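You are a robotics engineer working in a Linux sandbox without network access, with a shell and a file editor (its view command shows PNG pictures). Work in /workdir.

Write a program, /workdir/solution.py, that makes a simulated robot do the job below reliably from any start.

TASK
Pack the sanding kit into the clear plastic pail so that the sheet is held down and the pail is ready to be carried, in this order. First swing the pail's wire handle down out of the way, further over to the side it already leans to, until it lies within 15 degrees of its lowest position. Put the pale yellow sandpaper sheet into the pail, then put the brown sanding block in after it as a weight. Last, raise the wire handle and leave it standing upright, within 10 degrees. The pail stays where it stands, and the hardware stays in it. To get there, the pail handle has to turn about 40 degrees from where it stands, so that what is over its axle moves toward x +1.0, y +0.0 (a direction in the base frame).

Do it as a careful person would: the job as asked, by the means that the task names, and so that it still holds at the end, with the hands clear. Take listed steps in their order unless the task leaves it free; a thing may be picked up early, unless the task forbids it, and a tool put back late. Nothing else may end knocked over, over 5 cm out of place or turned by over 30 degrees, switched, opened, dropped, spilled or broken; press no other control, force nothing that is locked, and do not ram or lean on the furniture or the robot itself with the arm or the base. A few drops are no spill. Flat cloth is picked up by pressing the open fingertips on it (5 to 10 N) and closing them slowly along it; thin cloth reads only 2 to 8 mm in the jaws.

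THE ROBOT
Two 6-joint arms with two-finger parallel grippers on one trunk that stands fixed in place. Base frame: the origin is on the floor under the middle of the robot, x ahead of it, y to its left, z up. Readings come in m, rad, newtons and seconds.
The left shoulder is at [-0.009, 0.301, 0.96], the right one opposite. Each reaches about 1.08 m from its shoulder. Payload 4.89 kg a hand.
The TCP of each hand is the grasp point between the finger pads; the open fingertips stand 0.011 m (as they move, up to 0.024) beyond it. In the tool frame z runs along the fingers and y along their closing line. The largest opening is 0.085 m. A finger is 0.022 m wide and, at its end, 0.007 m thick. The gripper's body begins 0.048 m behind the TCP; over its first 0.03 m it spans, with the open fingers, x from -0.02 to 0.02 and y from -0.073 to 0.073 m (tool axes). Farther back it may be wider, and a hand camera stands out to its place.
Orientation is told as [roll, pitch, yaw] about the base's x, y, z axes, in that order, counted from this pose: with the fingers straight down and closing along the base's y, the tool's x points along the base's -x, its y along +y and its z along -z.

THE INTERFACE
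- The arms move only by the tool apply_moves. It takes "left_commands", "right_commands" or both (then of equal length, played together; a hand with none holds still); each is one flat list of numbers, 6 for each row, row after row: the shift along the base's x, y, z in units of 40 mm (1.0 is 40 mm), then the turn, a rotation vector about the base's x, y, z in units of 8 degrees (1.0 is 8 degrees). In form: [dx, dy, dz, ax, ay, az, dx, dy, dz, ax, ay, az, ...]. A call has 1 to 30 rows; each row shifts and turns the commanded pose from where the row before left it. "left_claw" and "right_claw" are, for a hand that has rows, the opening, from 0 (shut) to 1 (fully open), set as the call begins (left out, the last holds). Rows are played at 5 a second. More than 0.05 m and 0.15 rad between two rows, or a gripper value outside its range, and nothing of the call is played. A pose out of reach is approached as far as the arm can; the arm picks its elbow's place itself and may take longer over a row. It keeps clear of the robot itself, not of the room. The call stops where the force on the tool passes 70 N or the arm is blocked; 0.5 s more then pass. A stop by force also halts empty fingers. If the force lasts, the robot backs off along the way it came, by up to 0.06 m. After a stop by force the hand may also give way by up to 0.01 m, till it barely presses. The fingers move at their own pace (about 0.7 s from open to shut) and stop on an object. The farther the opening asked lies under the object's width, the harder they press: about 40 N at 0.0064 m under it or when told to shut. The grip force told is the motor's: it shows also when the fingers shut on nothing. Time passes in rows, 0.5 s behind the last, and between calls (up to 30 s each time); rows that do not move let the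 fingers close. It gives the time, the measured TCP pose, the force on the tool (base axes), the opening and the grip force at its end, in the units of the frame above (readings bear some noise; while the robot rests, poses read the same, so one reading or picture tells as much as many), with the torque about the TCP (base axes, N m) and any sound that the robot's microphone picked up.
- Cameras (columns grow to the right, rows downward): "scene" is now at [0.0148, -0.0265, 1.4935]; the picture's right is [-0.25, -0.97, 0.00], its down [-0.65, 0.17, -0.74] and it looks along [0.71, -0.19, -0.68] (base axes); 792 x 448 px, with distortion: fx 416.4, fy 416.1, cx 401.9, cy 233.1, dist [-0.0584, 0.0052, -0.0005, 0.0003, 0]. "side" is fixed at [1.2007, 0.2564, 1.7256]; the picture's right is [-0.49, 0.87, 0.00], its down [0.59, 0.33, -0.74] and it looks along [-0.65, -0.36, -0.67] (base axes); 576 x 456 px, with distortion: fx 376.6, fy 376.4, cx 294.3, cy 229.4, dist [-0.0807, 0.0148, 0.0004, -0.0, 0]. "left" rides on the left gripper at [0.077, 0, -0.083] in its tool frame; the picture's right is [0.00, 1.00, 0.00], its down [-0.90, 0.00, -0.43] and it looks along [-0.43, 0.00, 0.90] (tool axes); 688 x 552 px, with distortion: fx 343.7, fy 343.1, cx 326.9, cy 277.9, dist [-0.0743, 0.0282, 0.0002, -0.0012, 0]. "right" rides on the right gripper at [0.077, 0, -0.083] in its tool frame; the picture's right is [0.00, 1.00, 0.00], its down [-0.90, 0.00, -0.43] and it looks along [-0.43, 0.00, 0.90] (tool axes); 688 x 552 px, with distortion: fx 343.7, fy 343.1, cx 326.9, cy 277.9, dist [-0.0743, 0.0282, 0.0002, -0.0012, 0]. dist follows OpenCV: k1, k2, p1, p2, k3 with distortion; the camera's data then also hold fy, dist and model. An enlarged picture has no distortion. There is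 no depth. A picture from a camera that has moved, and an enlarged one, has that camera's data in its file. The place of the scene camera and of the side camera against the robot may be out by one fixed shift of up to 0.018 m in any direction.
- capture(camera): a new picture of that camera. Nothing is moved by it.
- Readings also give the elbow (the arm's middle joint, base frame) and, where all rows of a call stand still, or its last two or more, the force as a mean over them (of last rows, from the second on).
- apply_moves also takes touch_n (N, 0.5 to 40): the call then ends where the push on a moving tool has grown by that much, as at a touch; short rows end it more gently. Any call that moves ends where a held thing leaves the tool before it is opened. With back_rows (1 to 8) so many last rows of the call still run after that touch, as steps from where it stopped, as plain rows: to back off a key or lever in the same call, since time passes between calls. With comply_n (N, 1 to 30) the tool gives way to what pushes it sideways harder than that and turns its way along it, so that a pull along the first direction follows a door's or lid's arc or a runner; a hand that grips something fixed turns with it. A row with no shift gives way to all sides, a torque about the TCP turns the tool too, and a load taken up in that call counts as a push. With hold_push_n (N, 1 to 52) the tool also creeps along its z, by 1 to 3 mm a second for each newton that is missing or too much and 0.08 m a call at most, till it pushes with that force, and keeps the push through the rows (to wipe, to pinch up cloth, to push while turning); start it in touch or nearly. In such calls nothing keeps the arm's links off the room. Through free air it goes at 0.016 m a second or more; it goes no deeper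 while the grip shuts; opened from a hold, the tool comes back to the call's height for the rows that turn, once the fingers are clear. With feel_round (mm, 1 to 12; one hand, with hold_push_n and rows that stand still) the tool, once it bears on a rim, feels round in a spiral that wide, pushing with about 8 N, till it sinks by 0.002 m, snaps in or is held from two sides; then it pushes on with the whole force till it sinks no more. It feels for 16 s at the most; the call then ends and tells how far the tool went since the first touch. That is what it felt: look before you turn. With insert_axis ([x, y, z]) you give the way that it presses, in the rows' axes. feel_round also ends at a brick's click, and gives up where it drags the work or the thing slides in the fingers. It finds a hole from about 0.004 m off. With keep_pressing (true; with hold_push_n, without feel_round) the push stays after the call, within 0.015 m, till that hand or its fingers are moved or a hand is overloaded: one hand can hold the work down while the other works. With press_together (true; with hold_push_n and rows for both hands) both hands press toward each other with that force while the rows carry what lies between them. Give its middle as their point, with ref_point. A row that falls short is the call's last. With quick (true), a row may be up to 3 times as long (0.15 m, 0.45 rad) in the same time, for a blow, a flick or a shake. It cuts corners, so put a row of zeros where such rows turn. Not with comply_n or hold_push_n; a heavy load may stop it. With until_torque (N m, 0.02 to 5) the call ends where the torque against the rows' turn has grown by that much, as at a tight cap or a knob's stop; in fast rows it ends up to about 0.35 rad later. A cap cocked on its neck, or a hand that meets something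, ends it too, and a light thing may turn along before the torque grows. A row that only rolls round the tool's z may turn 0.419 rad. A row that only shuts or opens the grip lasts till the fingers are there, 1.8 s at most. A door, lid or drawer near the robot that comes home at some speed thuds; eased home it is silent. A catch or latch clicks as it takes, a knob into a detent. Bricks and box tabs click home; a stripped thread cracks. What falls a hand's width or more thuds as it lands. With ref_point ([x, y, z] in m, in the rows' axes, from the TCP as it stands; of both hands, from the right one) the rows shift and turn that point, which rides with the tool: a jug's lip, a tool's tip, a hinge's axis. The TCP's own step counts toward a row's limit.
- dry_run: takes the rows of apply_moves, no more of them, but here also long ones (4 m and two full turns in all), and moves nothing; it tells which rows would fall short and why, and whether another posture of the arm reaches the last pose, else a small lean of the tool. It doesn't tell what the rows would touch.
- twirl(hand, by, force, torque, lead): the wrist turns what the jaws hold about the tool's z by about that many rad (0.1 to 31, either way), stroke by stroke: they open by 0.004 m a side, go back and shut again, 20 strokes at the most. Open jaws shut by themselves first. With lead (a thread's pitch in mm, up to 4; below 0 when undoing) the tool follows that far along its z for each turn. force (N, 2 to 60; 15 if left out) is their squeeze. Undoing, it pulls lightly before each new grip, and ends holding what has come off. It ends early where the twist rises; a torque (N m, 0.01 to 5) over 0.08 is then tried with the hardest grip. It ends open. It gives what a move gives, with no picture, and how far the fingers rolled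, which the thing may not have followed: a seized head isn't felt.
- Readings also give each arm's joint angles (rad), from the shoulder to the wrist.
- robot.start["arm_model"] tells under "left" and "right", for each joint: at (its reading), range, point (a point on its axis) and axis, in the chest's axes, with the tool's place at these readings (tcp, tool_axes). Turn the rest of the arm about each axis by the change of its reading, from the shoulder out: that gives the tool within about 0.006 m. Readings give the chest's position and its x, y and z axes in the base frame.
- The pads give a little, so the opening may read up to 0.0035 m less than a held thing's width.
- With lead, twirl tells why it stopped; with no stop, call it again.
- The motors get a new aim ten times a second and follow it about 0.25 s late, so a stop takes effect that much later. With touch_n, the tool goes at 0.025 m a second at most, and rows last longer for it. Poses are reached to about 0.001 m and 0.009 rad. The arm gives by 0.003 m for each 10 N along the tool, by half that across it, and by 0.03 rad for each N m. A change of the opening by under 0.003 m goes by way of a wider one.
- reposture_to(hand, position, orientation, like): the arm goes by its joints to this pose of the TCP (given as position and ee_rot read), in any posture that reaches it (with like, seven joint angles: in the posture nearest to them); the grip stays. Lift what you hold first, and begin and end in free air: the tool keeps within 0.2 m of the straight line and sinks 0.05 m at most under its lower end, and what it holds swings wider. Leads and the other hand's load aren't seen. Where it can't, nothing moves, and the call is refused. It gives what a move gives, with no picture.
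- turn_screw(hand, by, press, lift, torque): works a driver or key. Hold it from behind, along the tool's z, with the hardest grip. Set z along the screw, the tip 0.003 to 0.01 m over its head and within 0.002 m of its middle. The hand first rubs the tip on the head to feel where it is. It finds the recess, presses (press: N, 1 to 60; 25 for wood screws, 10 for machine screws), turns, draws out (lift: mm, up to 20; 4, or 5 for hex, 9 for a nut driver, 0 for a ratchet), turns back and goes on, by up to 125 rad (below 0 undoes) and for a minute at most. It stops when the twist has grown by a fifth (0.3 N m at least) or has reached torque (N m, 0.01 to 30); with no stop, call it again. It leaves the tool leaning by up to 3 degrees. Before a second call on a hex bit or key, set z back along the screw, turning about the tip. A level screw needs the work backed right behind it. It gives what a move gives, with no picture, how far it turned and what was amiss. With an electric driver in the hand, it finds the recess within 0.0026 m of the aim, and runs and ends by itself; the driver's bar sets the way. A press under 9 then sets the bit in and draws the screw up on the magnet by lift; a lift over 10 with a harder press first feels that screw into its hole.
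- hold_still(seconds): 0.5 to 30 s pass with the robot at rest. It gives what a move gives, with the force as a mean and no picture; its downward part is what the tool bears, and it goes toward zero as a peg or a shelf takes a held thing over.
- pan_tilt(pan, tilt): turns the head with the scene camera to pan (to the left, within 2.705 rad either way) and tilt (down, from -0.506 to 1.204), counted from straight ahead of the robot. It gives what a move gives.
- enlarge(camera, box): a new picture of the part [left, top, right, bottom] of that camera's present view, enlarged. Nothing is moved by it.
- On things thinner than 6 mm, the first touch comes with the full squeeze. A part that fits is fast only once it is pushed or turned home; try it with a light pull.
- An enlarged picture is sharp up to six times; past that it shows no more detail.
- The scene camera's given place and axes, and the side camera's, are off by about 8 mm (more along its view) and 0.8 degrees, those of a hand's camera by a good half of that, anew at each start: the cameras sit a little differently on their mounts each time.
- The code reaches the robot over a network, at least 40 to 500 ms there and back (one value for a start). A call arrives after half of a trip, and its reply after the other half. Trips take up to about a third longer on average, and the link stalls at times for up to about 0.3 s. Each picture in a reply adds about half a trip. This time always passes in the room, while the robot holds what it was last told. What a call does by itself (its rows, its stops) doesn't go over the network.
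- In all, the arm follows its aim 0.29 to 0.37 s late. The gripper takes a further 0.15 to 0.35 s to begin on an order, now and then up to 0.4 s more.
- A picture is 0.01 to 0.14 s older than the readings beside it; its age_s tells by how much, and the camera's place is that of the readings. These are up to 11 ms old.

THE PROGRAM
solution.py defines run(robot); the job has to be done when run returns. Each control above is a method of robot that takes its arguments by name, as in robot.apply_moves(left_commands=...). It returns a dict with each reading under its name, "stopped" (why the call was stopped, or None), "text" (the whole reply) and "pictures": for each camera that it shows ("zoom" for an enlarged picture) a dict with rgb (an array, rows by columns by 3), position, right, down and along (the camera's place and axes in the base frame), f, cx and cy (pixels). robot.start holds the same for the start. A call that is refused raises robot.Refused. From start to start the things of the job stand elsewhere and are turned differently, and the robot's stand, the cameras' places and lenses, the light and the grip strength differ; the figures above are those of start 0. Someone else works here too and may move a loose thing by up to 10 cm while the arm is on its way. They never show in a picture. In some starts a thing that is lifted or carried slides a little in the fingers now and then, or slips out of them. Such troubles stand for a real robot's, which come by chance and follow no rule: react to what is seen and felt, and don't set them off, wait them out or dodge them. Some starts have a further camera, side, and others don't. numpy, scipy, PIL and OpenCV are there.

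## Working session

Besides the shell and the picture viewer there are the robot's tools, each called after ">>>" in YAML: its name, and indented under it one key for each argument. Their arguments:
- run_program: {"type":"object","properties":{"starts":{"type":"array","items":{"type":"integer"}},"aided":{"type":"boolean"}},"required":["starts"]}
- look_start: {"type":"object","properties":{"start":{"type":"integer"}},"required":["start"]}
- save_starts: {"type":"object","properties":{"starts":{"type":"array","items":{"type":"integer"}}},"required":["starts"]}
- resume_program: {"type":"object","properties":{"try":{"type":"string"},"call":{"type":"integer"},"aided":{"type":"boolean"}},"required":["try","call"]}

Start 0 reads:
time: 0.0
left_position: [0.3799, 0.0804, 1.3574]
left_ee_rot: [0.0, 0.0, 0.0]
left_wrist_force: [0.1, -0.7, 0.2]
left_moment: [0.01, 0.0, 0.01]
left_opening: 0.0852
left_gripper_force: 0.1
left_joint angles: [0.524, 0.044, 0.0, 0.946, 0.991, 1.571, 0.524]
left_elbow: [0.0739, 0.4049, 1.3878]
right_position: [0.3368, -0.3339, 1.397]
right_ee_rot: [0.0, 0.0, 0.0]
right_wrist_force: [-0.1, -0.4, 0.0]
right_moment: [0.02, -0.01, 0.01]
right_opening: 0.0851
right_gripper_force: 0.1
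right_joint angles: [-0.18, -0.298, 0.0, 1.1, 0.803, 1.571, -0.18]
right_elbow: [-0.0591, -0.3919, 1.3665]
chest position: [-0.0001, -0.0, 0.96]
chest axes: [[1.0, 0.0, 0.0], [0.0, 1.0, 0.0], [0.0, 0.0, 1.0]]
head pan, tilt: [-0.257, 0.742]
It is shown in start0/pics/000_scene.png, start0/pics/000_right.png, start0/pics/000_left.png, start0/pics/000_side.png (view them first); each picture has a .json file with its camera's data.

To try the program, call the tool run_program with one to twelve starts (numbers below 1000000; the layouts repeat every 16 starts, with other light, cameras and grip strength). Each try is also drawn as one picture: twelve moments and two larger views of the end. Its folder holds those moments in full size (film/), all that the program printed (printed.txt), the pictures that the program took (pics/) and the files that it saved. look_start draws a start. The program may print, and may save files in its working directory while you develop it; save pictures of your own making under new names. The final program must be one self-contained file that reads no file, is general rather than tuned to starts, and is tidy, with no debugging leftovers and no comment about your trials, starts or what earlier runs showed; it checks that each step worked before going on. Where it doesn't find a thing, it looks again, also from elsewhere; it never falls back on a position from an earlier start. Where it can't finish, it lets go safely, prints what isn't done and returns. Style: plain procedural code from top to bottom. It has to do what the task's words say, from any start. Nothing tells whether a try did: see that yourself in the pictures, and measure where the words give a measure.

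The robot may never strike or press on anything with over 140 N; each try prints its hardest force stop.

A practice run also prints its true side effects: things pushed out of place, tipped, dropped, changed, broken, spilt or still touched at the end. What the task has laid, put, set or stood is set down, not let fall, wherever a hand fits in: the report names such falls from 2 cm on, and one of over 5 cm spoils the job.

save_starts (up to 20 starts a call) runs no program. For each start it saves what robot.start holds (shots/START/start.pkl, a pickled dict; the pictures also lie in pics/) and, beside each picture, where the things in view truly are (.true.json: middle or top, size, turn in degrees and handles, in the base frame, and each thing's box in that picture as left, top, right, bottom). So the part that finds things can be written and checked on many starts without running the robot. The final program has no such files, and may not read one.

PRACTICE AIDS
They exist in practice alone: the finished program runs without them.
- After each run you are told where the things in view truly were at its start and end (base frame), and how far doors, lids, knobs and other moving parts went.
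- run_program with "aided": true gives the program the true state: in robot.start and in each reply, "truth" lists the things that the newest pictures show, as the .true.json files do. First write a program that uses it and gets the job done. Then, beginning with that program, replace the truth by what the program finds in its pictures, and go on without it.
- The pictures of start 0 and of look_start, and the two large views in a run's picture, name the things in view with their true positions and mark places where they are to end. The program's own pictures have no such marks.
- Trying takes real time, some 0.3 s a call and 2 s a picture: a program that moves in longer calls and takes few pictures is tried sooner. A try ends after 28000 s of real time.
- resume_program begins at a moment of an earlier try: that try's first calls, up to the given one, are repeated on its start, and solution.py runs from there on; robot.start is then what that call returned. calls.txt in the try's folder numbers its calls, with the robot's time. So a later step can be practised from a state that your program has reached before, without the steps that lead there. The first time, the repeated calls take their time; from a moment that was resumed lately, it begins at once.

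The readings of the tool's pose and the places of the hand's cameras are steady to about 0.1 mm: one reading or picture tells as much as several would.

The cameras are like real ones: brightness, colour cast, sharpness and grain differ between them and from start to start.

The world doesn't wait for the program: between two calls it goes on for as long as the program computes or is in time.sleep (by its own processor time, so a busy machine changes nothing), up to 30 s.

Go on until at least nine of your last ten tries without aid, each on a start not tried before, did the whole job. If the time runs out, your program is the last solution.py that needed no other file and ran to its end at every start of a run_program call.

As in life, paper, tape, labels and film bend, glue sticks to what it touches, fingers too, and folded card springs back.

```bash
cd /workdir; ls -laR . | head -50; cat start0/pics/*.json; nproc; free -g; python3 -V
```

```text
.:
total 16
drwxr-xr-x  4 agent agent 4096 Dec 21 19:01 .
drwxr-xr-x 22 root  root  4096 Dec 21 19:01 ..
drwxr-xr-x  2 agent agent 4096 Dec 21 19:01 pics
drwxr-xr-x  3 agent agent 4096 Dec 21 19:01 start0

./pics:
total 8
drwxr-xr-x 2 agent agent 4096 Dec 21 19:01 .
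drwxr-xr-x 4 agent agent 4096 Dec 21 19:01 ..

./start0:
total 12
drwxr-xr-x 3 agent agent 4096 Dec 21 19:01 .
drwxr-xr-x 4 agent agent 4096 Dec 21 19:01 ..
drwxr-xr-x 2 agent agent 4096 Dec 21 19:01 pics

./start0/pics:
total 1716
drwxr-xr-x 2 agent agent   4096 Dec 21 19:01 .
drwxr-xr-x 3 agent agent   4096 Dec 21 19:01 ..
-rw-r--r-- 1 agent agent    271 Jan  1  1970 000_left.json
-rw-r--r-- 1 agent agent 444728 Jan  1  1970 000_left.png
-rw-r--r-- 1 agent agent    274 Jan  1  1970 000_right.json
-rw-r--r-- 1 agent agent 430130 Jan  1  1970 000_right.png
-rw-r--r-- 1 agent agent    278 Jan  1  1970 000_scene.json
-rw-r--r-- 1 agent agent 482763 Jan  1  1970 000_scene.png
-rw-r--r-- 1 agent agent    274 Jan  1  1970 000_side.json
-rw-r--r-- 1 agent agent 368398 Jan  1  1970 000_side.png
{"position": [0.3037, 0.0802, 1.4402], "right": [-0.0004, 1.0, 0.0016], "down": [0.9029, -0.0004, 0.43], "along": [0.43, 0.0016, -0.9029], "f": 343.7, "cx": 326.9, "cy": 277.9, "fy": 343.1, "dist": [-0.0743, 0.0282, 0.0002, -0.0012, 0], "model": "radial", "age_s": 0.054}{"position": [0.2603, -0.3345, 1.4799], "right": [-0.0004, 1.0, 0.0022], "down": [0.903, -0.0005, 0.4297], "along": [0.4297, 0.0021, -0.903], "f": 343.7, "cx": 326.9, "cy": 277.9, "fy": 343.1, "dist": [-0.0743, 0.0282, 0.0002, -0.0012, 0], "model": "radial", "age_s": 0.032}{"position": [0.0148, -0.0265, 1.4935], "right": [-0.2544, -0.9671, 0.0], "down": [-0.6528, 0.1717, -0.7379], "along": [0.7136, -0.1877, -0.675], "f": 416.4, "cx": 401.9, "cy": 233.1, "fy": 416.1, "dist": [-0.0584, 0.0052, -0.0005, 0.0003, 0], "model": "radial", "age_s": 0.035}{"position": [1.2007, 0.2564, 1.7256], "right": [-0.4863, 0.8738, 0.0], "down": [0.5869, 0.3266, -0.7408], "along": [-0.6473, -0.3602, -0.6717], "f": 376.6, "cx": 294.3, "cy": 229.4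, "fy": 376.4, "dist": [-0.0807, 0.0148, 0.0004, -0.0, 0], "model": "radial", "age_s": 0.056}2
               total        used        free      shared  buff/cache   available
Mem:               3           0           3           0           0           3
Swap:              0           0           0
Python 3.13.15
```

View /workdir/start0/pics/000_scene.png

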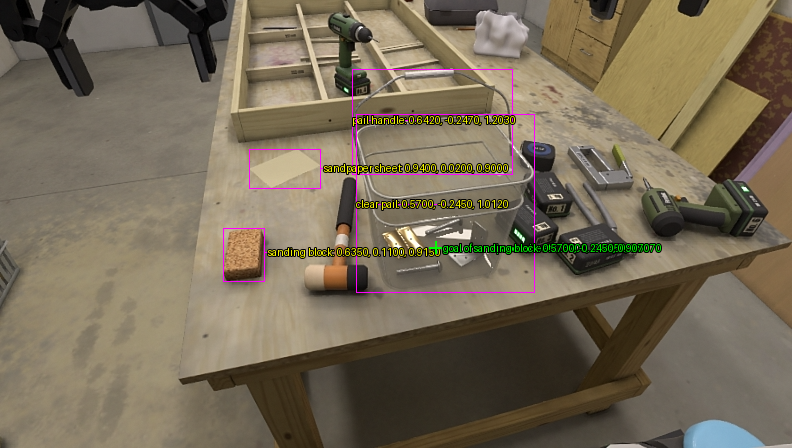

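View /workdir/start0/pics/000_right.png

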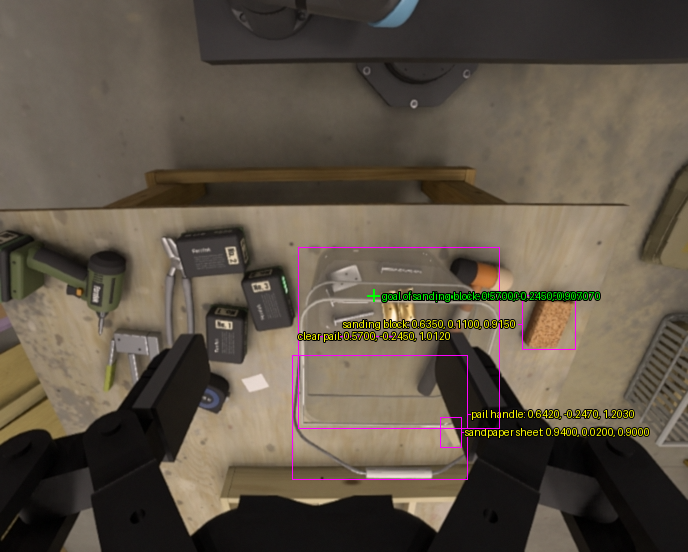

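View /workdir/start0/pics/000_left.png

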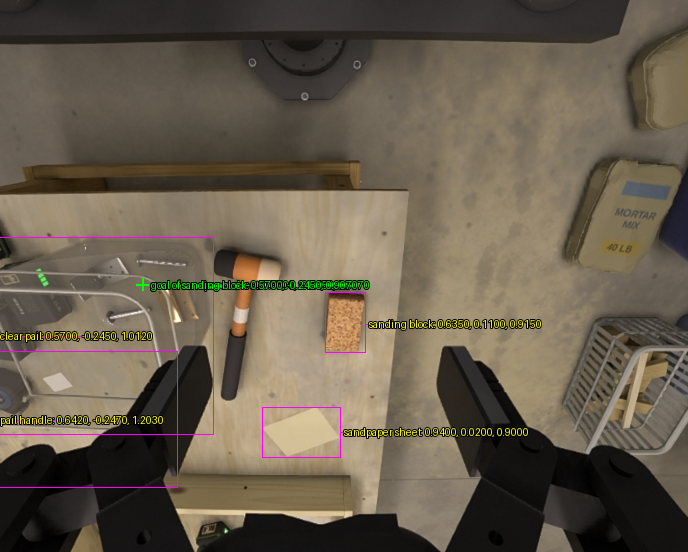

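View /workdir/start0/pics/000_side.png

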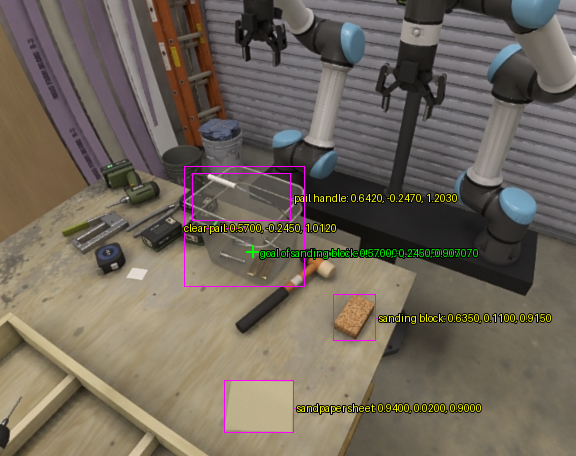

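>>> save_starts:
  starts: [0,1,2,3,4,5,6,7,8,9,10,11,12,13,14,15]

```text
shots/0: start.pkl, pics/000_scene.true.json, pics/000_right.true.json, pics/000_left.true.json, pics/000_side.true.json
shots/1: start.pkl, pics/000_scene.true.json, pics/000_right.true.json, pics/000_left.true.json, pics/000_side.true.json
shots/2: start.pkl, pics/000_scene.true.json, pics/000_right.true.json, pics/000_left.true.json, pics/000_side.true.json
shots/3: start.pkl, pics/000_scene.true.json, pics/000_right.true.json, pics/000_left.true.json, pics/000_side.true.json
shots/4: start.pkl, pics/000_scene.true.json, pics/000_right.true.json, pics/000_left.true.json, pics/000_side.true.json
shots/5: start.pkl, pics/000_scene.true.json, pics/000_right.true.json, pics/000_left.true.json, pics/000_side.true.json
shots/6: start.pkl, pics/000_scene.true.json, pics/000_right.true.json, pics/000_left.true.json, pics/000_side.true.json
shots/7: start.pkl, pics/000_scene.true.json, pics/000_right.true.json, pics/000_left.true.json, pics/000_side.true.json
shots/8: start.pkl, pics/000_scene.true.json, pics/000_right.true.json, pics/000_left.true.json, pics/000_side.true.json
shots/9: start.pkl, pics/000_scene.true.json, pics/000_right.true.json, pics/000_left.true.json, pics/000_side.true.json
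shots/10: start.pkl, pics/000_scene.true.json, pics/000_right.true.json, pics/000_left.true.json, pics/000_side.true.json
shots/11: start.pkl, pics/000_scene.true.json, pics/000_right.true.json, pics/000_left.true.json, pics/000_side.true.json
shots/12: start.pkl, pics/000_scene.true.json, pics/000_right.true.json, pics/000_left.true.json, pics/000_side.true.json
shots/13: start.pkl, pics/000_scene.true.json, pics/000_right.true.json, pics/000_left.true.json, pics/000_side.true.json
shots/14: start.pkl, pics/000_scene.true.json, pics/000_right.true.json, pics/000_left.true.json, pics/000_side.true.json
shots/15: start.pkl, pics/000_scene.true.json, pics/000_right.true.json, pics/000_left.true.json, pics/000_side.true.json
```

```bash
cd /workdir; ls -R shots/0; for f in shots/0/pics/*.true.json; do echo $f; cat $f; echo; done; python3 -c "
import pickle
s=pickle.load(open('shots/0/start.pkl','rb'))
for k,v in s.items():
    if k=='pictures':
        for c,p in v.items(): print(c,{a:(b if a!='rgb' else b.shape) for a,b in p.items()})
    else: print(k,':',v)
"
```

```text
shots/0:
pics
start.pkl

shots/0/pics:
000_left.json
000_left.png
000_left.true.json
000_right.json
000_right.png
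000_right.true.json
000_scene.json
000_scene.png
000_scene.true.json
000_side.json
000_side.png
000_side.true.json
shots/0/pics/000_left.true.json
{"time_s": 0.0, "things": [{"name": "pail handle", "centre": [0.642, -0.247, 1.203], "moves": "turns", "axis": [0.03, 1.0, 0.0], "pivot": [0.57, -0.245, 1.1], "now": 35.0, "shut_open": [-80.0, 80.0], "box": [-42, 351, 177, 487]}, {"name": "sandpaper sheet", "centre": [0.94, 0.02, 0.9], "corners": [[0.859, 0.056, 0.901], [0.924, -0.068, 0.901], [1.021, -0.016, 0.9], [0.956, 0.108, 0.9]], "top_z": 0.901, "box": [262, 407, 340, 457]}, {"name": "clear pail", "centre": [0.57, -0.245, 1.012], "size": [0.245, 0.21, 0.225], "yaw": 88.0, "tilt": 0, "foot_top_z": [0.9, 1.125], "box": [-41, 237, 213, 434]}, {"name": "sanding block", "centre": [0.635, 0.11, 0.915], "size": [0.11, 0.062, 0.03], "yaw": 176.0, "tilt": 0, "foot_top_z": [0.9, 0.93], "box": [325, 292, 365, 352]}]}
shots/0/pics/000_right.true.json
{"time_s": 0.0, "things": [{"name": "pail handle", "centre": [0.642, -0.247, 1.203], "moves": "turns", "axis": [0.03, 1.0, 0.0], "pivot": [0.57, -0.245, 1.1], "now": 35.0, "shut_open": [-80.0, 80.0], "box": [292, 355, 467, 479]}, {"name": "sandpaper sheet", "centre": [0.94, 0.02, 0.9], "corners": [[0.859, 0.056, 0.901], [0.924, -0.068, 0.901], [1.021, -0.016, 0.9], [0.956, 0.108, 0.9]], "top_z": 0.901, "box": [440, 417, 461, 447]}, {"name": "clear pail", "centre": [0.57, -0.245, 1.012], "size": [0.245, 0.21, 0.225], "yaw": 88.0, "tilt": 0, "foot_top_z": [0.9, 1.125], "box": [298, 247, 499, 428]}, {"name": "sanding block", "centre": [0.635, 0.11, 0.915], "size": [0.11, 0.062, 0.03], "yaw": 176.0, "tilt": 0, "foot_top_z": [0.9, 0.93], "box": [522, 295, 575, 349]}]}
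shots/0/pics/000_scene.true.json
{"time_s": 0.0, "things": [{"name": "pail handle", "centre": [0.642, -0.247, 1.203], "moves": "turns", "axis": [0.03, 1.0, 0.0], "pivot": [0.57, -0.245, 1.1], "now": 35.0, "shut_open": [-80.0, 80.0], "box": [352, 69, 512, 174]}, {"name": "sandpaper sheet", "centre": [0.94, 0.02, 0.9], "corners": [[0.859, 0.056, 0.901], [0.924, -0.068, 0.901], [1.021, -0.016, 0.9], [0.956, 0.108, 0.9]], "top_z": 0.901, "box": [249, 149, 320, 188]}, {"name": "clear pail", "centre": [0.57, -0.245, 1.012], "size": [0.245, 0.21, 0.225], "yaw": 88.0, "tilt": 0, "foot_top_z": [0.9, 1.125], "box": [356, 114, 534, 292]}, {"name": "sanding block", "centre": [0.635, 0.11, 0.915], "size": [0.11, 0.062, 0.03], "yaw": 176.0, "tilt": 0, "foot_top_z": [0.9, 0.93], "box": [223, 228, 264, 281]}]}
shots/0/pics/000_side.true.json
{"time_s": 0.0, "things": [{"name": "pail handle", "centre": [0.642, -0.247, 1.203], "moves": "turns", "axis": [0.03, 1.0, 0.0], "pivot": [0.57, -0.245, 1.1], "now": 35.0, "shut_open": [-80.0, 80.0], "box": [192, 173, 290, 220]}, {"name": "sandpaper sheet", "centre": [0.94, 0.02, 0.9], "corners": [[0.859, 0.056, 0.901], [0.924, -0.068, 0.901], [1.021, -0.016, 0.9], [0.956, 0.108, 0.9]], "top_z": 0.901, "box": [224, 380, 293, 432]}, {"name": "clear pail", "centre": [0.57, -0.245, 1.012], "size": [0.245, 0.21, 0.225], "yaw": 88.0, "tilt": 0, "foot_top_z": [0.9, 1.125], "box": [184, 166, 304, 286]}, {"name": "sanding block", "centre": [0.635, 0.11, 0.915], "size": [0.11, 0.062, 0.03], "yaw": 176.0, "tilt": 0, "foot_top_z": [0.9, 0.93], "box": [333, 294, 375, 340]}]}
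stopped : None
text : time: 0.0
left_position: [0.3799, 0.0804, 1.3574]
left_ee_rot: [0.0, 0.0, 0.0]
left_wrist_force: [0.1, -0.7, 0.2]
left_moment: [0.01, 0.0, 0.01]
left_opening: 0.0852
left_gripper_force: 0.1
left_joint angles: [0.524, 0.044, 0.0, 0.946, 0.991, 1.571, 0.524]
left_elbow: [0.0739, 0.4049, 1.3878]
right_position: [0.3368, -0.3339, 1.397]
right_ee_rot: [0.0, 0.0, 0.0]
right_wrist_force: [-0.1, -0.4, 0.0]
right_moment: [0.02, -0.01, 0.01]
right_opening: 0.0851
right_gripper_force: 0.1
right_joint angles: [-0.18, -0.298, 0.0, 1.1, 0.803, 1.571, -0.18]
right_elbow: [-0.0591, -0.3919, 1.3665]
chest position: [-0.0001, -0.0, 0.96]
chest axes: [[1.0, 0.0, 0.0], [0.0, 1.0, 0.0], [0.0, 0.0, 1.0]]
head pan, tilt: [-0.257, 0.742]
time : 0.0
left_position : [0.3799, 0.0804, 1.3574]
left_ee_rot : [0.0, 0.0, 0.0]
left_wrist_force : [0.1, -0.7, 0.2]
left_moment : [0.01, 0.0, 0.01]
left_opening : 0.0852
left_gripper_force : 0.1
left_joint angles : [0.524, 0.044, 0.0, 0.946, 0.991, 1.571, 0.524]
left_elbow : [0.0739, 0.4049, 1.3878]
right_position : [0.3368, -0.3339, 1.397]
right_ee_rot : [0.0, 0.0, 0.0]
right_wrist_force : [-0.1, -0.4, 0.0]
right_moment : [0.02, -0.01, 0.01]
right_opening : 0.0851
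right_gripper_force : 0.1
right_joint angles : [-0.18, -0.298, 0.0, 1.1, 0.803, 1.571, -0.18]
right_elbow : [-0.0591, -0.3919, 1.3665]
chest position : [-0.0001, -0.0, 0.96]
chest axes : [[1.0, 0.0, 0.0], [0.0, 1.0, 0.0], [0.0, 0.0, 1.0]]
head pan, tilt : [-0.257, 0.742]
scene {'position': array([ 0.0148, -0.0265,  1.4935]), 'right': array([-0.2544, -0.9671,  0.    ]), 'down': array([-0.6528,  0.1717, -0.7379]), 'along': array([ 0.7136, -0.1877, -0.675 ]), 'f': 416.4, 'cx': 401.9, 'cy': 233.1, 'fy': 416.1, 'dist': array([-0.0584,  0.0052, -0.0005,  0.0003,  0.    ]), 'model': 'radial', 'age_s': 0.035, 'rgb': (448, 792, 3)}
right {'position': array([ 0.2603, -0.3345,  1.4799]), 'right': array([-4.0e-04,  1.0e+00,  2.2e-03]), 'down': array([ 9.030e-01, -5.000e-04,  4.297e-01]), 'along': array([ 0.4297,  0.0021, -0.903 ]), 'f': 343.7, 'cx': 326.9, 'cy': 277.9, 'fy': 343.1, 'dist': array([-0.0743,  0.0282,  0.0002, -0.0012,  0.    ]), 'model': 'radial', 'age_s': 0.032, 'rgb': (552, 688, 3)}
left {'position': array([0.3037, 0.0802, 1.4402]), 'right': array([-4.0e-04,  1.0e+00,  1.6e-03]), 'down': array([ 9.029e-01, -4.000e-04,  4.300e-01]), 'along': array([ 0.43  ,  0.0016, -0.9029]), 'f': 343.7, 'cx': 326.9, 'cy': 277.9, 'fy': 343.1, 'dist': array([-0.0743,  0.0282,  0.0002, -0.0012,  0.    ]), 'model': 'radial', 'age_s': 0.054, 'rgb': (552, 688, 3)}
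side {'position': array([1.2007, 0.2564, 1.7256]), 'right': array([-0.4863,  0.8738,  0.    ]), 'down': array([ 0.5869,  0.3266, -0.7408]), 'along': array([-0.6473, -0.3602, -0.6717]), 'f': 376.6, 'cx': 294.3, 'cy': 229.4, 'fy': 376.4, 'dist': array([-0.0807,  0.0148,  0.0004, -0.    ,  0.    ]), 'model': 'radial', 'age_s': 0.056, 'rgb': (456, 576, 3)}
arm_model : {'left': {'at': [0.5243, 0.04433, 0.0, 0.94649, 0.991, 1.5708, 0.5243], 'range': [[-2.96706, 2.96706], [-1.65806, 1.95477], [0.0, 0.0], [0.03491, 2.86234], [-1.15192, 4.76475], [-2.96706, 2.96706], [-3.05433, 3.05433]], 'point': [[0.06, 0.42, 0.0], [-0.0091, 0.3005, 0.0], [-0.0091, 0.3005, 0.0], [0.0728, 0.4045, 0.4246], [0.3567, 0.2404, 0.6394], [0.2931, 0.1304, 0.6394], [0.3797, 0.0804, 0.5394]], 'axis': [[0.0, 0.0, -1.0], [0.5006, 0.8657, 0.0], [0.0, 0.0, 0.0], [0.5006, 0.8657, 0.0], [-0.5006, -0.8657, 0.0], [0.8657, -0.5006, 0.0001], [-0.0001, 0.0001, 1.0]], 'slides': [False, False, False, False, False, False, False], 'tcp': [0.3797, 0.0803, 0.3974], 'tool_axes': [[-1.0, 0.0, -0.0001], [0.0, 1.0, -0.0001], [0.0001, -0.0001, -1.0]]}, 'right': {'at': [-0.17907, -0.29793, 0.0, 1.09991, 0.80198, 1.5708, -0.17907], 'range': [[-2.96706, 2.96706], [-1.65806, 1.95477], [0.0, 0.0], [0.03491, 2.86234], [-1.15192, 4.76475], [-2.96706, 2.96706], [-3.05433, 3.05433]], 'point': [[0.06, -0.42, 0.0], [0.0846, -0.2842, 0.0], [0.0846, -0.2842, 0.0], [-0.0615, -0.3909, 0.4063], [0.2157, -0.4411, 0.6788], [0.2383, -0.3161, 0.6788], [0.3367, -0.3339, 0.5788]], 'axis': [[0.0, 0.0, 1.0], [0.1782, 0.984, 0.0], [0.0, 0.0, 0.0], [0.1782, 0.984, 0.0], [-0.1782, -0.984, 0.0], [-0.984, 0.1782, -0.0001], [0.0001, 0.0, -1.0]], 'slides': [False, False, False, False, False, False, False], 'tcp': [0.3368, -0.3339, 0.4368], 'tool_axes': [[-1.0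, 0.0, -0.0001], [0.0, 1.0, 0.0], [0.0001, 0.0, -1.0]]}}
```

```bash
cd /workdir; cat > show_truth.py <<'E'
import json,glob,pickle,sys
for i in map(int,sys.argv[1:]):
    th={}
    for f in sorted(glob.glob(f'shots/{i}/pics/*.true.json')):
        for t in json.load(open(f))['things']:
            th.setdefault(t['name'],t)
    s=pickle.load(open(f'shots/{i}/start.pkl','rb'))
    print(i,list(s['pictures']),s['left_position'],s['right_position'],s['chest position'],s['head pan, tilt'], s['left_ee_rot'], s['right_ee_rot'])
    for n,t in sorted(th.items()):
        print('   ',{k:v for k,v in t.items() if k not in('box','moves')})
E
python3 show_truth.py $(seq 0 15)
python3 -c "
from PIL import Image
for cam in ['scene']:
  for h in range(2):
    im=Image.new('RGB',(792*2,448*4))
    for k in range(8):
        im.paste(Image.open(f'shots/{h*8+k}/pics/000_{cam}.png'),(792*(k%2),448*(k//2)))
    im.save(f'm_{cam}{h}.png')
"
```

```text
0 ['scene', 'right', 'left', 'side'] [0.3799, 0.0804, 1.3574] [0.3368, -0.3339, 1.397] [-0.0001, -0.0, 0.96] [-0.257, 0.742] [0.0, 0.0, 0.0] [0.0, 0.0, 0.0]
    {'name': 'clear pail', 'centre': [0.57, -0.245, 1.012], 'size': [0.245, 0.21, 0.225], 'yaw': 88.0, 'tilt': 0, 'foot_top_z': [0.9, 1.125]}
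    {'name': 'pail handle', 'centre': [0.642, -0.247, 1.203], 'axis': [0.03, 1.0, 0.0], 'pivot': [0.57, -0.245, 1.1], 'now': 35.0, 'shut_open': [-80.0, 80.0]}
    {'name': 'sanding block', 'centre': [0.635, 0.11, 0.915], 'size': [0.11, 0.062, 0.03], 'yaw': 176.0, 'tilt': 0, 'foot_top_z': [0.9, 0.93]}
    {'name': 'sandpaper sheet', 'centre': [0.94, 0.02, 0.9], 'corners': [[0.859, 0.056, 0.901], [0.924, -0.068, 0.901], [1.021, -0.016, 0.9], [0.956, 0.108, 0.9]], 'top_z': 0.901}
1 ['scene', 'right', 'left', 'side'] [0.3856, 0.0445, 1.3361] [0.3172, -0.2235, 1.3358] [0.0, -0.0002, 0.96] [-0.375, 0.75] [0.0, 0.0, 0.0] [0.0, 0.0, 0.0]
    {'name': 'clear pail', 'centre': [0.57, -0.245, 1.012], 'size': [0.245, 0.21, 0.225], 'yaw': 88.0, 'tilt': 0, 'foot_top_z': [0.9, 1.125]}
    {'name': 'pail handle', 'centre': [0.642, -0.247, 1.203], 'axis': [0.03, 1.0, 0.0], 'pivot': [0.57, -0.245, 1.1], 'now': 35.0, 'shut_open': [-80.0, 80.0]}
    {'name': 'sanding block', 'centre': [0.625, 0.109, 0.915], 'size': [0.11, 0.062, 0.03], 'yaw': -72.0, 'tilt': 0, 'foot_top_z': [0.9, 0.93]}
    {'name': 'sandpaper sheet', 'centre': [0.94, 0.02, 0.9], 'corners': [[0.859, 0.056, 0.901], [0.924, -0.067, 0.901], [1.021, -0.016, 0.9], [0.956, 0.108, 0.9]], 'top_z': 0.901}
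2 ['scene', 'right', 'left', 'side'] [0.3864, 0.0349, 1.3362] [0.3745, -0.291, 1.3361] [0.0001, -0.0, 0.9602] [-0.337, 0.695] [0.0, 0.0, 0.0] [0.0, 0.0, 0.0]
    {'name': 'angle bracket', 'centre': [0.488, -0.254, 0.934], 'size': [0.06, 0.04, 0.06], 'yaw': 110.0, 'tilt': 0, 'foot_top_z': [0.904, 0.964]}
    {'name': 'clear pail', 'centre': [0.52, -0.195, 1.012], 'size': [0.245, 0.21, 0.225], 'yaw': 88.0, 'tilt': 0, 'foot_top_z': [0.9, 1.125]}
    {'name': 'number 3 battery pack', 'centre': [0.52, -0.395, 0.925], 'size': [0.112, 0.074, 0.05], 'yaw': -170.0, 'tilt': 0, 'foot_top_z': [0.9, 0.95]}
    {'name': 'pail handle', 'centre': [0.592, -0.197, 1.203], 'axis': [0.03, 1.0, 0.0], 'pivot': [0.52, -0.195, 1.1], 'now': 35.0, 'shut_open': [-80.0, 80.0]}
    {'name': 'sanding block', 'centre': [0.631, 0.137, 0.915], 'size': [0.11, 0.062, 0.03], 'yaw': 31.0, 'tilt': 0, 'foot_top_z': [0.9, 0.93]}
    {'name': 'sandpaper sheet', 'centre': [0.89, 0.07, 0.9], 'corners': [[0.809, 0.106, 0.901], [0.874, -0.018, 0.901], [0.971, 0.034, 0.9], [0.906, 0.158, 0.9]], 'top_z': 0.901}
3 ['scene', 'right', 'left', 'side'] [0.3824, 0.0658, 1.3362] [0.3423, -0.1829, 1.336] [-0.0001, 0.0, 0.9599] [0.105, 0.595] [0.0, 0.0, 0.0] [0.0, 0.0, 0.0]
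    {'name': 'angle bracket', 'centre': [0.488, -0.204, 0.934], 'size': [0.06, 0.04, 0.06], 'yaw': 110.0, 'tilt': 0, 'foot_top_z': [0.904, 0.964]}
    {'name': 'clear pail', 'centre': [0.52, -0.145, 1.012], 'size': [0.245, 0.21, 0.225], 'yaw': 88.0, 'tilt': 0, 'foot_top_z': [0.9, 1.125]}
    {'name': 'coach bolt', 'centre': [0.466, -0.103, 0.916], 'size': [0.085, 0.024, 0.024], 'yaw': 82.0, 'tilt': 0, 'foot_top_z': [0.904, 0.928]}
    {'name': 'pail handle', 'centre': [0.592, -0.147, 1.203], 'axis': [0.03, 1.0, 0.0], 'pivot': [0.52, -0.145, 1.1], 'now': 35.0, 'shut_open': [-80.0, 80.0]}
    {'name': 'sanding block', 'centre': [0.735, 0.19, 0.915], 'size': [0.11, 0.062, 0.03], 'yaw': -10.0, 'tilt': 0, 'foot_top_z': [0.9, 0.93]}
    {'name': 'sandpaper sheet', 'centre': [0.89, 0.12, 0.9], 'corners': [[0.809, 0.156, 0.901], [0.874, 0.033, 0.901], [0.971, 0.084, 0.9], [0.906, 0.208, 0.9]], 'top_z': 0.901}
4 ['scene', 'right', 'left', 'side'] [0.3865, 0.0353, 1.3363] [0.3753, -0.2901, 1.3361] [0.0, 0.0001, 0.96] [-0.237, 0.585] [0.0, 0.0, 0.0] [0.0, 0.0, 0.0]
    {'name': 'angle bracket', 'centre': [0.488, -0.254, 0.934], 'size': [0.06, 0.04, 0.06], 'yaw': 110.0, 'tilt': 0, 'foot_top_z': [0.904, 0.964]}
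    {'name': 'clear pail', 'centre': [0.52, -0.195, 1.012], 'size': [0.245, 0.21, 0.225], 'yaw': 88.0, 'tilt': 0, 'foot_top_z': [0.9, 1.125]}
    {'name': 'number 3 battery pack', 'centre': [0.52, -0.395, 0.925], 'size': [0.112, 0.074, 0.05], 'yaw': -170.0, 'tilt': 0, 'foot_top_z': [0.9, 0.95]}
    {'name': 'pail handle', 'centre': [0.592, -0.197, 1.203], 'axis': [0.03, 1.0, 0.0], 'pivot': [0.52, -0.195, 1.1], 'now': 35.0, 'shut_open': [-80.0, 80.0]}
    {'name': 'sanding block', 'centre': [0.591, 0.186, 0.915], 'size': [0.11, 0.062, 0.03], 'yaw': -17.0, 'tilt': 0, 'foot_top_z': [0.9, 0.93]}
    {'name': 'sandpaper sheet', 'centre': [0.89, 0.07, 0.9], 'corners': [[0.809, 0.106, 0.901], [0.874, -0.018, 0.901], [0.971, 0.034, 0.9], [0.906, 0.158, 0.9]], 'top_z': 0.901}
5 ['scene', 'right', 'left', 'side'] [0.387, 0.0273, 1.3765] [0.3189, -0.2211, 1.336] [0.0001, -0.0001, 0.9602] [-0.093, 0.73] [0.0, 0.0, 0.0] [0.0, 0.0, 0.002]
    {'name': 'clear pail', 'centre': [0.52, -0.195, 1.012], 'size': [0.245, 0.21, 0.225], 'yaw': 88.0, 'tilt': 0, 'foot_top_z': [0.9, 1.125]}
    {'name': 'pail handle', 'centre': [0.592, -0.197, 1.203], 'axis': [0.03, 1.0, 0.0], 'pivot': [0.52, -0.195, 1.1], 'now': 35.0, 'shut_open': [-80.0, 80.0]}
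    {'name': 'sanding block', 'centre': [0.617, 0.167, 0.915], 'size': [0.11, 0.062, 0.03], 'yaw': 78.0, 'tilt': 0, 'foot_top_z': [0.9, 0.93]}
    {'name': 'sandpaper sheet', 'centre': [0.89, 0.07, 0.9], 'corners': [[0.809, 0.106, 0.901], [0.874, -0.017, 0.901], [0.971, 0.034, 0.9], [0.906, 0.158, 0.9]], 'top_z': 0.901}
6 ['scene', 'right', 'left', 'side'] [0.3763, 0.0946, 1.336] [0.3764, -0.2889, 1.3361] [-0.0001, -0.0001, 0.9601] [-0.291, 0.728] [0.0, 0.0, 0.0] [0.0, 0.0, 0.0]
    {'name': 'angle bracket', 'centre': [0.488, -0.254, 0.934], 'size': [0.06, 0.04, 0.06], 'yaw': 110.0, 'tilt': 0, 'foot_top_z': [0.904, 0.964]}
    {'name': 'clear pail', 'centre': [0.52, -0.195, 1.012], 'size': [0.245, 0.21, 0.225], 'yaw': 88.0, 'tilt': 0, 'foot_top_z': [0.9, 1.125]}
    {'name': 'number 3 battery pack', 'centre': [0.52, -0.395, 0.925], 'size': [0.112, 0.074, 0.05], 'yaw': -170.0, 'tilt': 0, 'foot_top_z': [0.9, 0.95]}
    {'name': 'pail handle', 'centre': [0.592, -0.197, 1.203], 'axis': [0.03, 1.0, 0.0], 'pivot': [0.52, -0.195, 1.1], 'now': 35.0, 'shut_open': [-80.0, 80.0]}
    {'name': 'sanding block', 'centre': [0.668, 0.128, 0.915], 'size': [0.11, 0.062, 0.03], 'yaw': -175.0, 'tilt': 0, 'foot_top_z': [0.9, 0.93]}
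    {'name': 'sandpaper sheet', 'centre': [0.89, 0.07, 0.9], 'corners': [[0.809, 0.106, 0.901], [0.874, -0.018, 0.901], [0.971, 0.034, 0.9], [0.906, 0.158, 0.9]], 'top_z': 0.901}
7 ['scene', 'right', 'left', 'side'] [0.3846, 0.0511, 1.3362] [0.3731, -0.2928, 1.3361] [-0.0002, 0.0001, 0.9599] [-0.405, 0.773] [0.0, 0.0, 0.0] [0.0, 0.0, 0.0]
    {'name': 'clear pail', 'centre': [0.57, -0.245, 1.012], 'size': [0.245, 0.21, 0.225], 'yaw': 88.0, 'tilt': 0, 'foot_top_z': [0.9, 1.125]}
    {'name': 'pail handle', 'centre': [0.642, -0.247, 1.203], 'axis': [0.03, 1.0, 0.0], 'pivot': [0.57, -0.245, 1.1], 'now': 35.0, 'shut_open': [-80.0, 80.0]}
    {'name': 'sanding block', 'centre': [0.71, 0.127, 0.915], 'size': [0.11, 0.062, 0.03], 'yaw': -24.0, 'tilt': 0, 'foot_top_z': [0.9, 0.93]}
    {'name': 'sandpaper sheet', 'centre': [0.94, 0.02, 0.9], 'corners': [[0.859, 0.056, 0.901], [0.924, -0.068, 0.901], [1.021, -0.016, 0.9], [0.956, 0.108, 0.9]], 'top_z': 0.901}
8 ['scene', 'right', 'left', 'side'] [0.3748, 0.1007, 1.3361] [0.3202, -0.2192, 1.3777] [-0.0002, 0.0, 0.96] [-0.278, 0.775] [0.0, 0.0, 0.0] [0.0, 0.0, 0.0]
    {'name': 'clear pail', 'centre': [0.52, -0.195, 1.012], 'size': [0.245, 0.21, 0.225], 'yaw': 88.0, 'tilt': 0, 'foot_top_z': [0.9, 1.125]}
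    {'name': 'pail handle', 'centre': [0.592, -0.197, 1.203], 'axis': [0.03, 1.0, 0.0], 'pivot': [0.52, -0.195, 1.1], 'now': 35.0, 'shut_open': [-80.0, 80.0]}
    {'name': 'sanding block', 'centre': [0.603, 0.218, 0.915], 'size': [0.11, 0.062, 0.03], 'yaw': -142.0, 'tilt': 0, 'foot_top_z': [0.9, 0.93]}
    {'name': 'sandpaper sheet', 'centre': [0.89, 0.07, 0.9], 'corners': [[0.809, 0.106, 0.901], [0.874, -0.017, 0.901], [0.971, 0.034, 0.9], [0.906, 0.158, 0.9]], 'top_z': 0.901}
9 ['scene', 'right', 'left', 'side'] [0.3719, 0.1106, 1.3363] [0.3203, -0.2185, 1.3361] [-0.0001, 0.0, 0.9601] [-0.129, 0.731] [-0.002, 0.0, 0.002] [0.0, 0.0, 0.0]
    {'name': 'clear pail', 'centre': [0.52, -0.145, 1.012], 'size': [0.245, 0.21, 0.225], 'yaw': 88.0, 'tilt': 0, 'foot_top_z': [0.9, 1.125]}
    {'name': 'pail handle', 'centre': [0.592, -0.147, 1.203], 'axis': [0.03, 1.0, 0.0], 'pivot': [0.52, -0.145, 1.1], 'now': 35.0, 'shut_open': [-80.0, 80.0]}
    {'name': 'sanding block', 'centre': [0.543, 0.169, 0.915], 'size': [0.11, 0.062, 0.03], 'yaw': -14.0, 'tilt': 0, 'foot_top_z': [0.9, 0.93]}
    {'name': 'sandpaper sheet', 'centre': [0.89, 0.12, 0.9], 'corners': [[0.809, 0.156, 0.901], [0.874, 0.033, 0.901], [0.971, 0.084, 0.9], [0.906, 0.208, 0.9]], 'top_z': 0.901}
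10 ['scene', 'right', 'left', 'side'] [0.3707, 0.1146, 1.3361] [0.3346, -0.1963, 1.3361] [0.0002, 0.0, 0.9601] [0.049, 0.766] [0.0, 0.0, 0.0] [0.0, 0.0, 0.0]
    {'name': 'angle bracket', 'centre': [0.488, -0.204, 0.934], 'size': [0.06, 0.04, 0.06], 'yaw': 110.0, 'tilt': 0, 'foot_top_z': [0.904, 0.964]}
    {'name': 'clear pail', 'centre': [0.52, -0.145, 1.012], 'size': [0.245, 0.21, 0.225], 'yaw': 88.0, 'tilt': 0, 'foot_top_z': [0.9, 1.125]}
    {'name': 'pail handle', 'centre': [0.592, -0.147, 1.203], 'axis': [0.03, 1.0, 0.0], 'pivot': [0.52, -0.145, 1.1], 'now': 35.0, 'shut_open': [-80.0, 80.0]}
    {'name': 'sanding block', 'centre': [0.399, 0.229, 0.915], 'size': [0.11, 0.062, 0.03], 'yaw': -157.0, 'tilt': 0, 'foot_top_z': [0.9, 0.93]}
    {'name': 'sandpaper sheet', 'centre': [0.89, 0.12, 0.9], 'corners': [[0.809, 0.156, 0.901], [0.874, 0.033, 0.901], [0.971, 0.084, 0.9], [0.906, 0.208, 0.9]], 'top_z': 0.901}
11 ['scene', 'right', 'left', 'side'] [0.3845, 0.0532, 1.336] [0.3723, -0.294, 1.3363] [-0.0, -0.0002, 0.9601] [-0.045, 0.693] [0.0, 0.0, 0.0] [0.0, 0.0, 0.0]
    {'name': 'angle bracket', 'centre': [0.488, -0.254, 0.934], 'size': [0.06, 0.04, 0.06], 'yaw': 110.0, 'tilt': 0, 'foot_top_z': [0.904, 0.964]}
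    {'name': 'clear pail', 'centre': [0.52, -0.195, 1.012], 'size': [0.245, 0.21, 0.225], 'yaw': 88.0, 'tilt': 0, 'foot_top_z': [0.9, 1.125]}
    {'name': 'number 3 battery pack', 'centre': [0.52, -0.395, 0.925], 'size': [0.112, 0.074, 0.05], 'yaw': -170.0, 'tilt': 0, 'foot_top_z': [0.9, 0.95]}
    {'name': 'pail handle', 'centre': [0.592, -0.197, 1.203], 'axis': [0.03, 1.0, 0.0], 'pivot': [0.52, -0.195, 1.1], 'now': 35.0, 'shut_open': [-80.0, 80.0]}
    {'name': 'sanding block', 'centre': [0.643, 0.114, 0.915], 'size': [0.11, 0.062, 0.03], 'yaw': 13.0, 'tilt': 0, 'foot_top_z': [0.9, 0.93]}
    {'name': 'sandpaper sheet', 'centre': [0.89, 0.07, 0.9], 'corners': [[0.809, 0.106, 0.901], [0.874, -0.018, 0.901], [0.971, 0.034, 0.9], [0.906, 0.158, 0.9]], 'top_z': 0.901}
12 ['scene', 'right', 'left', 'side'] [0.3853, 0.046, 1.3364] [0.3551, -0.3145, 1.3356] [0.0001, -0.0001, 0.96] [-0.347, 0.688] [0.0, 0.0, 0.0] [0.0, 0.0, 0.0]
    {'name': 'angle bracket', 'centre': [0.488, -0.254, 0.934], 'size': [0.06, 0.04, 0.06], 'yaw': 110.0, 'tilt': 0, 'foot_top_z': [0.904, 0.964]}
    {'name': 'clear pail', 'centre': [0.52, -0.195, 1.012], 'size': [0.245, 0.21, 0.225], 'yaw': 88.0, 'tilt': 0, 'foot_top_z': [0.9, 1.125]}
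    {'name': 'number 3 battery pack', 'centre': [0.52, -0.395, 0.925], 'size': [0.112, 0.074, 0.05], 'yaw': -170.0, 'tilt': 0, 'foot_top_z': [0.9, 0.95]}
    {'name': 'pail handle', 'centre': [0.592, -0.197, 1.203], 'axis': [0.03, 1.0, 0.0], 'pivot': [0.52, -0.195, 1.1], 'now': 35.0, 'shut_open': [-80.0, 80.0]}
    {'name': 'sanding block', 'centre': [0.598, 0.18, 0.915], 'size': [0.11, 0.062, 0.03], 'yaw': -15.0, 'tilt': 0, 'foot_top_z': [0.9, 0.93]}
    {'name': 'sandpaper sheet', 'centre': [0.89, 0.07, 0.9], 'corners': [[0.809, 0.106, 0.901], [0.874, -0.018, 0.901], [0.971, 0.034, 0.9], [0.906, 0.158, 0.9]], 'top_z': 0.901}
13 ['scene', 'right', 'left', 'side'] [0.385, 0.0482, 1.3856] [0.3495, -0.3204, 1.3357] [0.0001, 0.0, 0.9601] [-0.084, 0.656] [0.0, 0.0, 0.0] [0.0, 0.0, 0.0]
    {'name': 'angle bracket', 'centre': [0.488, -0.254, 0.934], 'size': [0.06, 0.04, 0.06], 'yaw': 110.0, 'tilt': 0, 'foot_top_z': [0.904, 0.964]}
    {'name': 'clear pail', 'centre': [0.52, -0.195, 1.012], 'size': [0.245, 0.21, 0.225], 'yaw': 88.0, 'tilt': 0, 'foot_top_z': [0.9, 1.125]}
    {'name': 'number 2 battery pack', 'centre': [0.425, -0.485, 0.925], 'size': [0.112, 0.074, 0.05], 'yaw': 95.0, 'tilt': 0, 'foot_top_z': [0.9, 0.95]}
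    {'name': 'pail handle', 'centre': [0.592, -0.197, 1.203], 'axis': [0.03, 1.0, 0.0], 'pivot': [0.52, -0.195, 1.1], 'now': 35.0, 'shut_open': [-80.0, 80.0]}
    {'name': 'sanding block', 'centre': [0.444, 0.131, 0.915], 'size': [0.11, 0.062, 0.03], 'yaw': 110.0, 'tilt': 0, 'foot_top_z': [0.9, 0.93]}
    {'name': 'sandpaper sheet', 'centre': [0.89, 0.07, 0.9], 'corners': [[0.809, 0.106, 0.901], [0.874, -0.018, 0.901], [0.971, 0.034, 0.9], [0.906, 0.158, 0.9]], 'top_z': 0.901}
14 ['scene', 'right', 'left', 'side'] [0.3836, 0.0592, 1.3362] [0.3709, -0.2956, 1.3581] [-0.0001, -0.0, 0.9601] [-0.398, 0.792] [0.0, 0.0, 0.0] [0.0, 0.0, 0.0]
    {'name': 'clear pail', 'centre': [0.52, -0.195, 1.012], 'size': [0.245, 0.21, 0.225], 'yaw': 88.0, 'tilt': 0, 'foot_top_z': [0.9, 1.125]}
    {'name': 'pail handle', 'centre': [0.592, -0.197, 1.203], 'axis': [0.03, 1.0, 0.0], 'pivot': [0.52, -0.195, 1.1], 'now': 35.0, 'shut_open': [-80.0, 80.0]}
    {'name': 'sanding block', 'centre': [0.563, 0.19, 0.915], 'size': [0.11, 0.062, 0.03], 'yaw': 36.0, 'tilt': 0, 'foot_top_z': [0.9, 0.93]}
    {'name': 'sandpaper sheet', 'centre': [0.89, 0.07, 0.9], 'corners': [[0.809, 0.106, 0.901], [0.874, -0.018, 0.901], [0.971, 0.034, 0.9], [0.906, 0.158, 0.9]], 'top_z': 0.901}
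15 ['scene', 'right', 'left', 'side'] [0.3831, 0.0603, 1.3361] [0.3343, -0.1971, 1.3362] [0.0, 0.0001, 0.96] [-0.042, 0.627] [0.0, 0.0, 0.0] [0.0, 0.0, 0.0]
    {'name': 'angle bracket', 'centre': [0.488, -0.204, 0.934], 'size': [0.06, 0.04, 0.06], 'yaw': 110.0, 'tilt': 0, 'foot_top_z': [0.904, 0.964]}
    {'name': 'clear pail', 'centre': [0.52, -0.145, 1.012], 'size': [0.245, 0.21, 0.225], 'yaw': 88.0, 'tilt': 0, 'foot_top_z': [0.9, 1.125]}
    {'name': 'pail handle', 'centre': [0.592, -0.147, 1.203], 'axis': [0.03, 1.0, 0.0], 'pivot': [0.52, -0.145, 1.1], 'now': 35.0, 'shut_open': [-80.0, 80.0]}
    {'name': 'sanding block', 'centre': [0.659, 0.239, 0.915], 'size': [0.11, 0.062, 0.03], 'yaw': 138.0, 'tilt': 0, 'foot_top_z': [0.9, 0.93]}
    {'name': 'sandpaper sheet', 'centre': [0.89, 0.12, 0.9], 'corners': [[0.809, 0.156, 0.901], [0.874, 0.033, 0.901], [0.971, 0.084, 0.9], [0.906, 0.208, 0.9]], 'top_z': 0.901}
```

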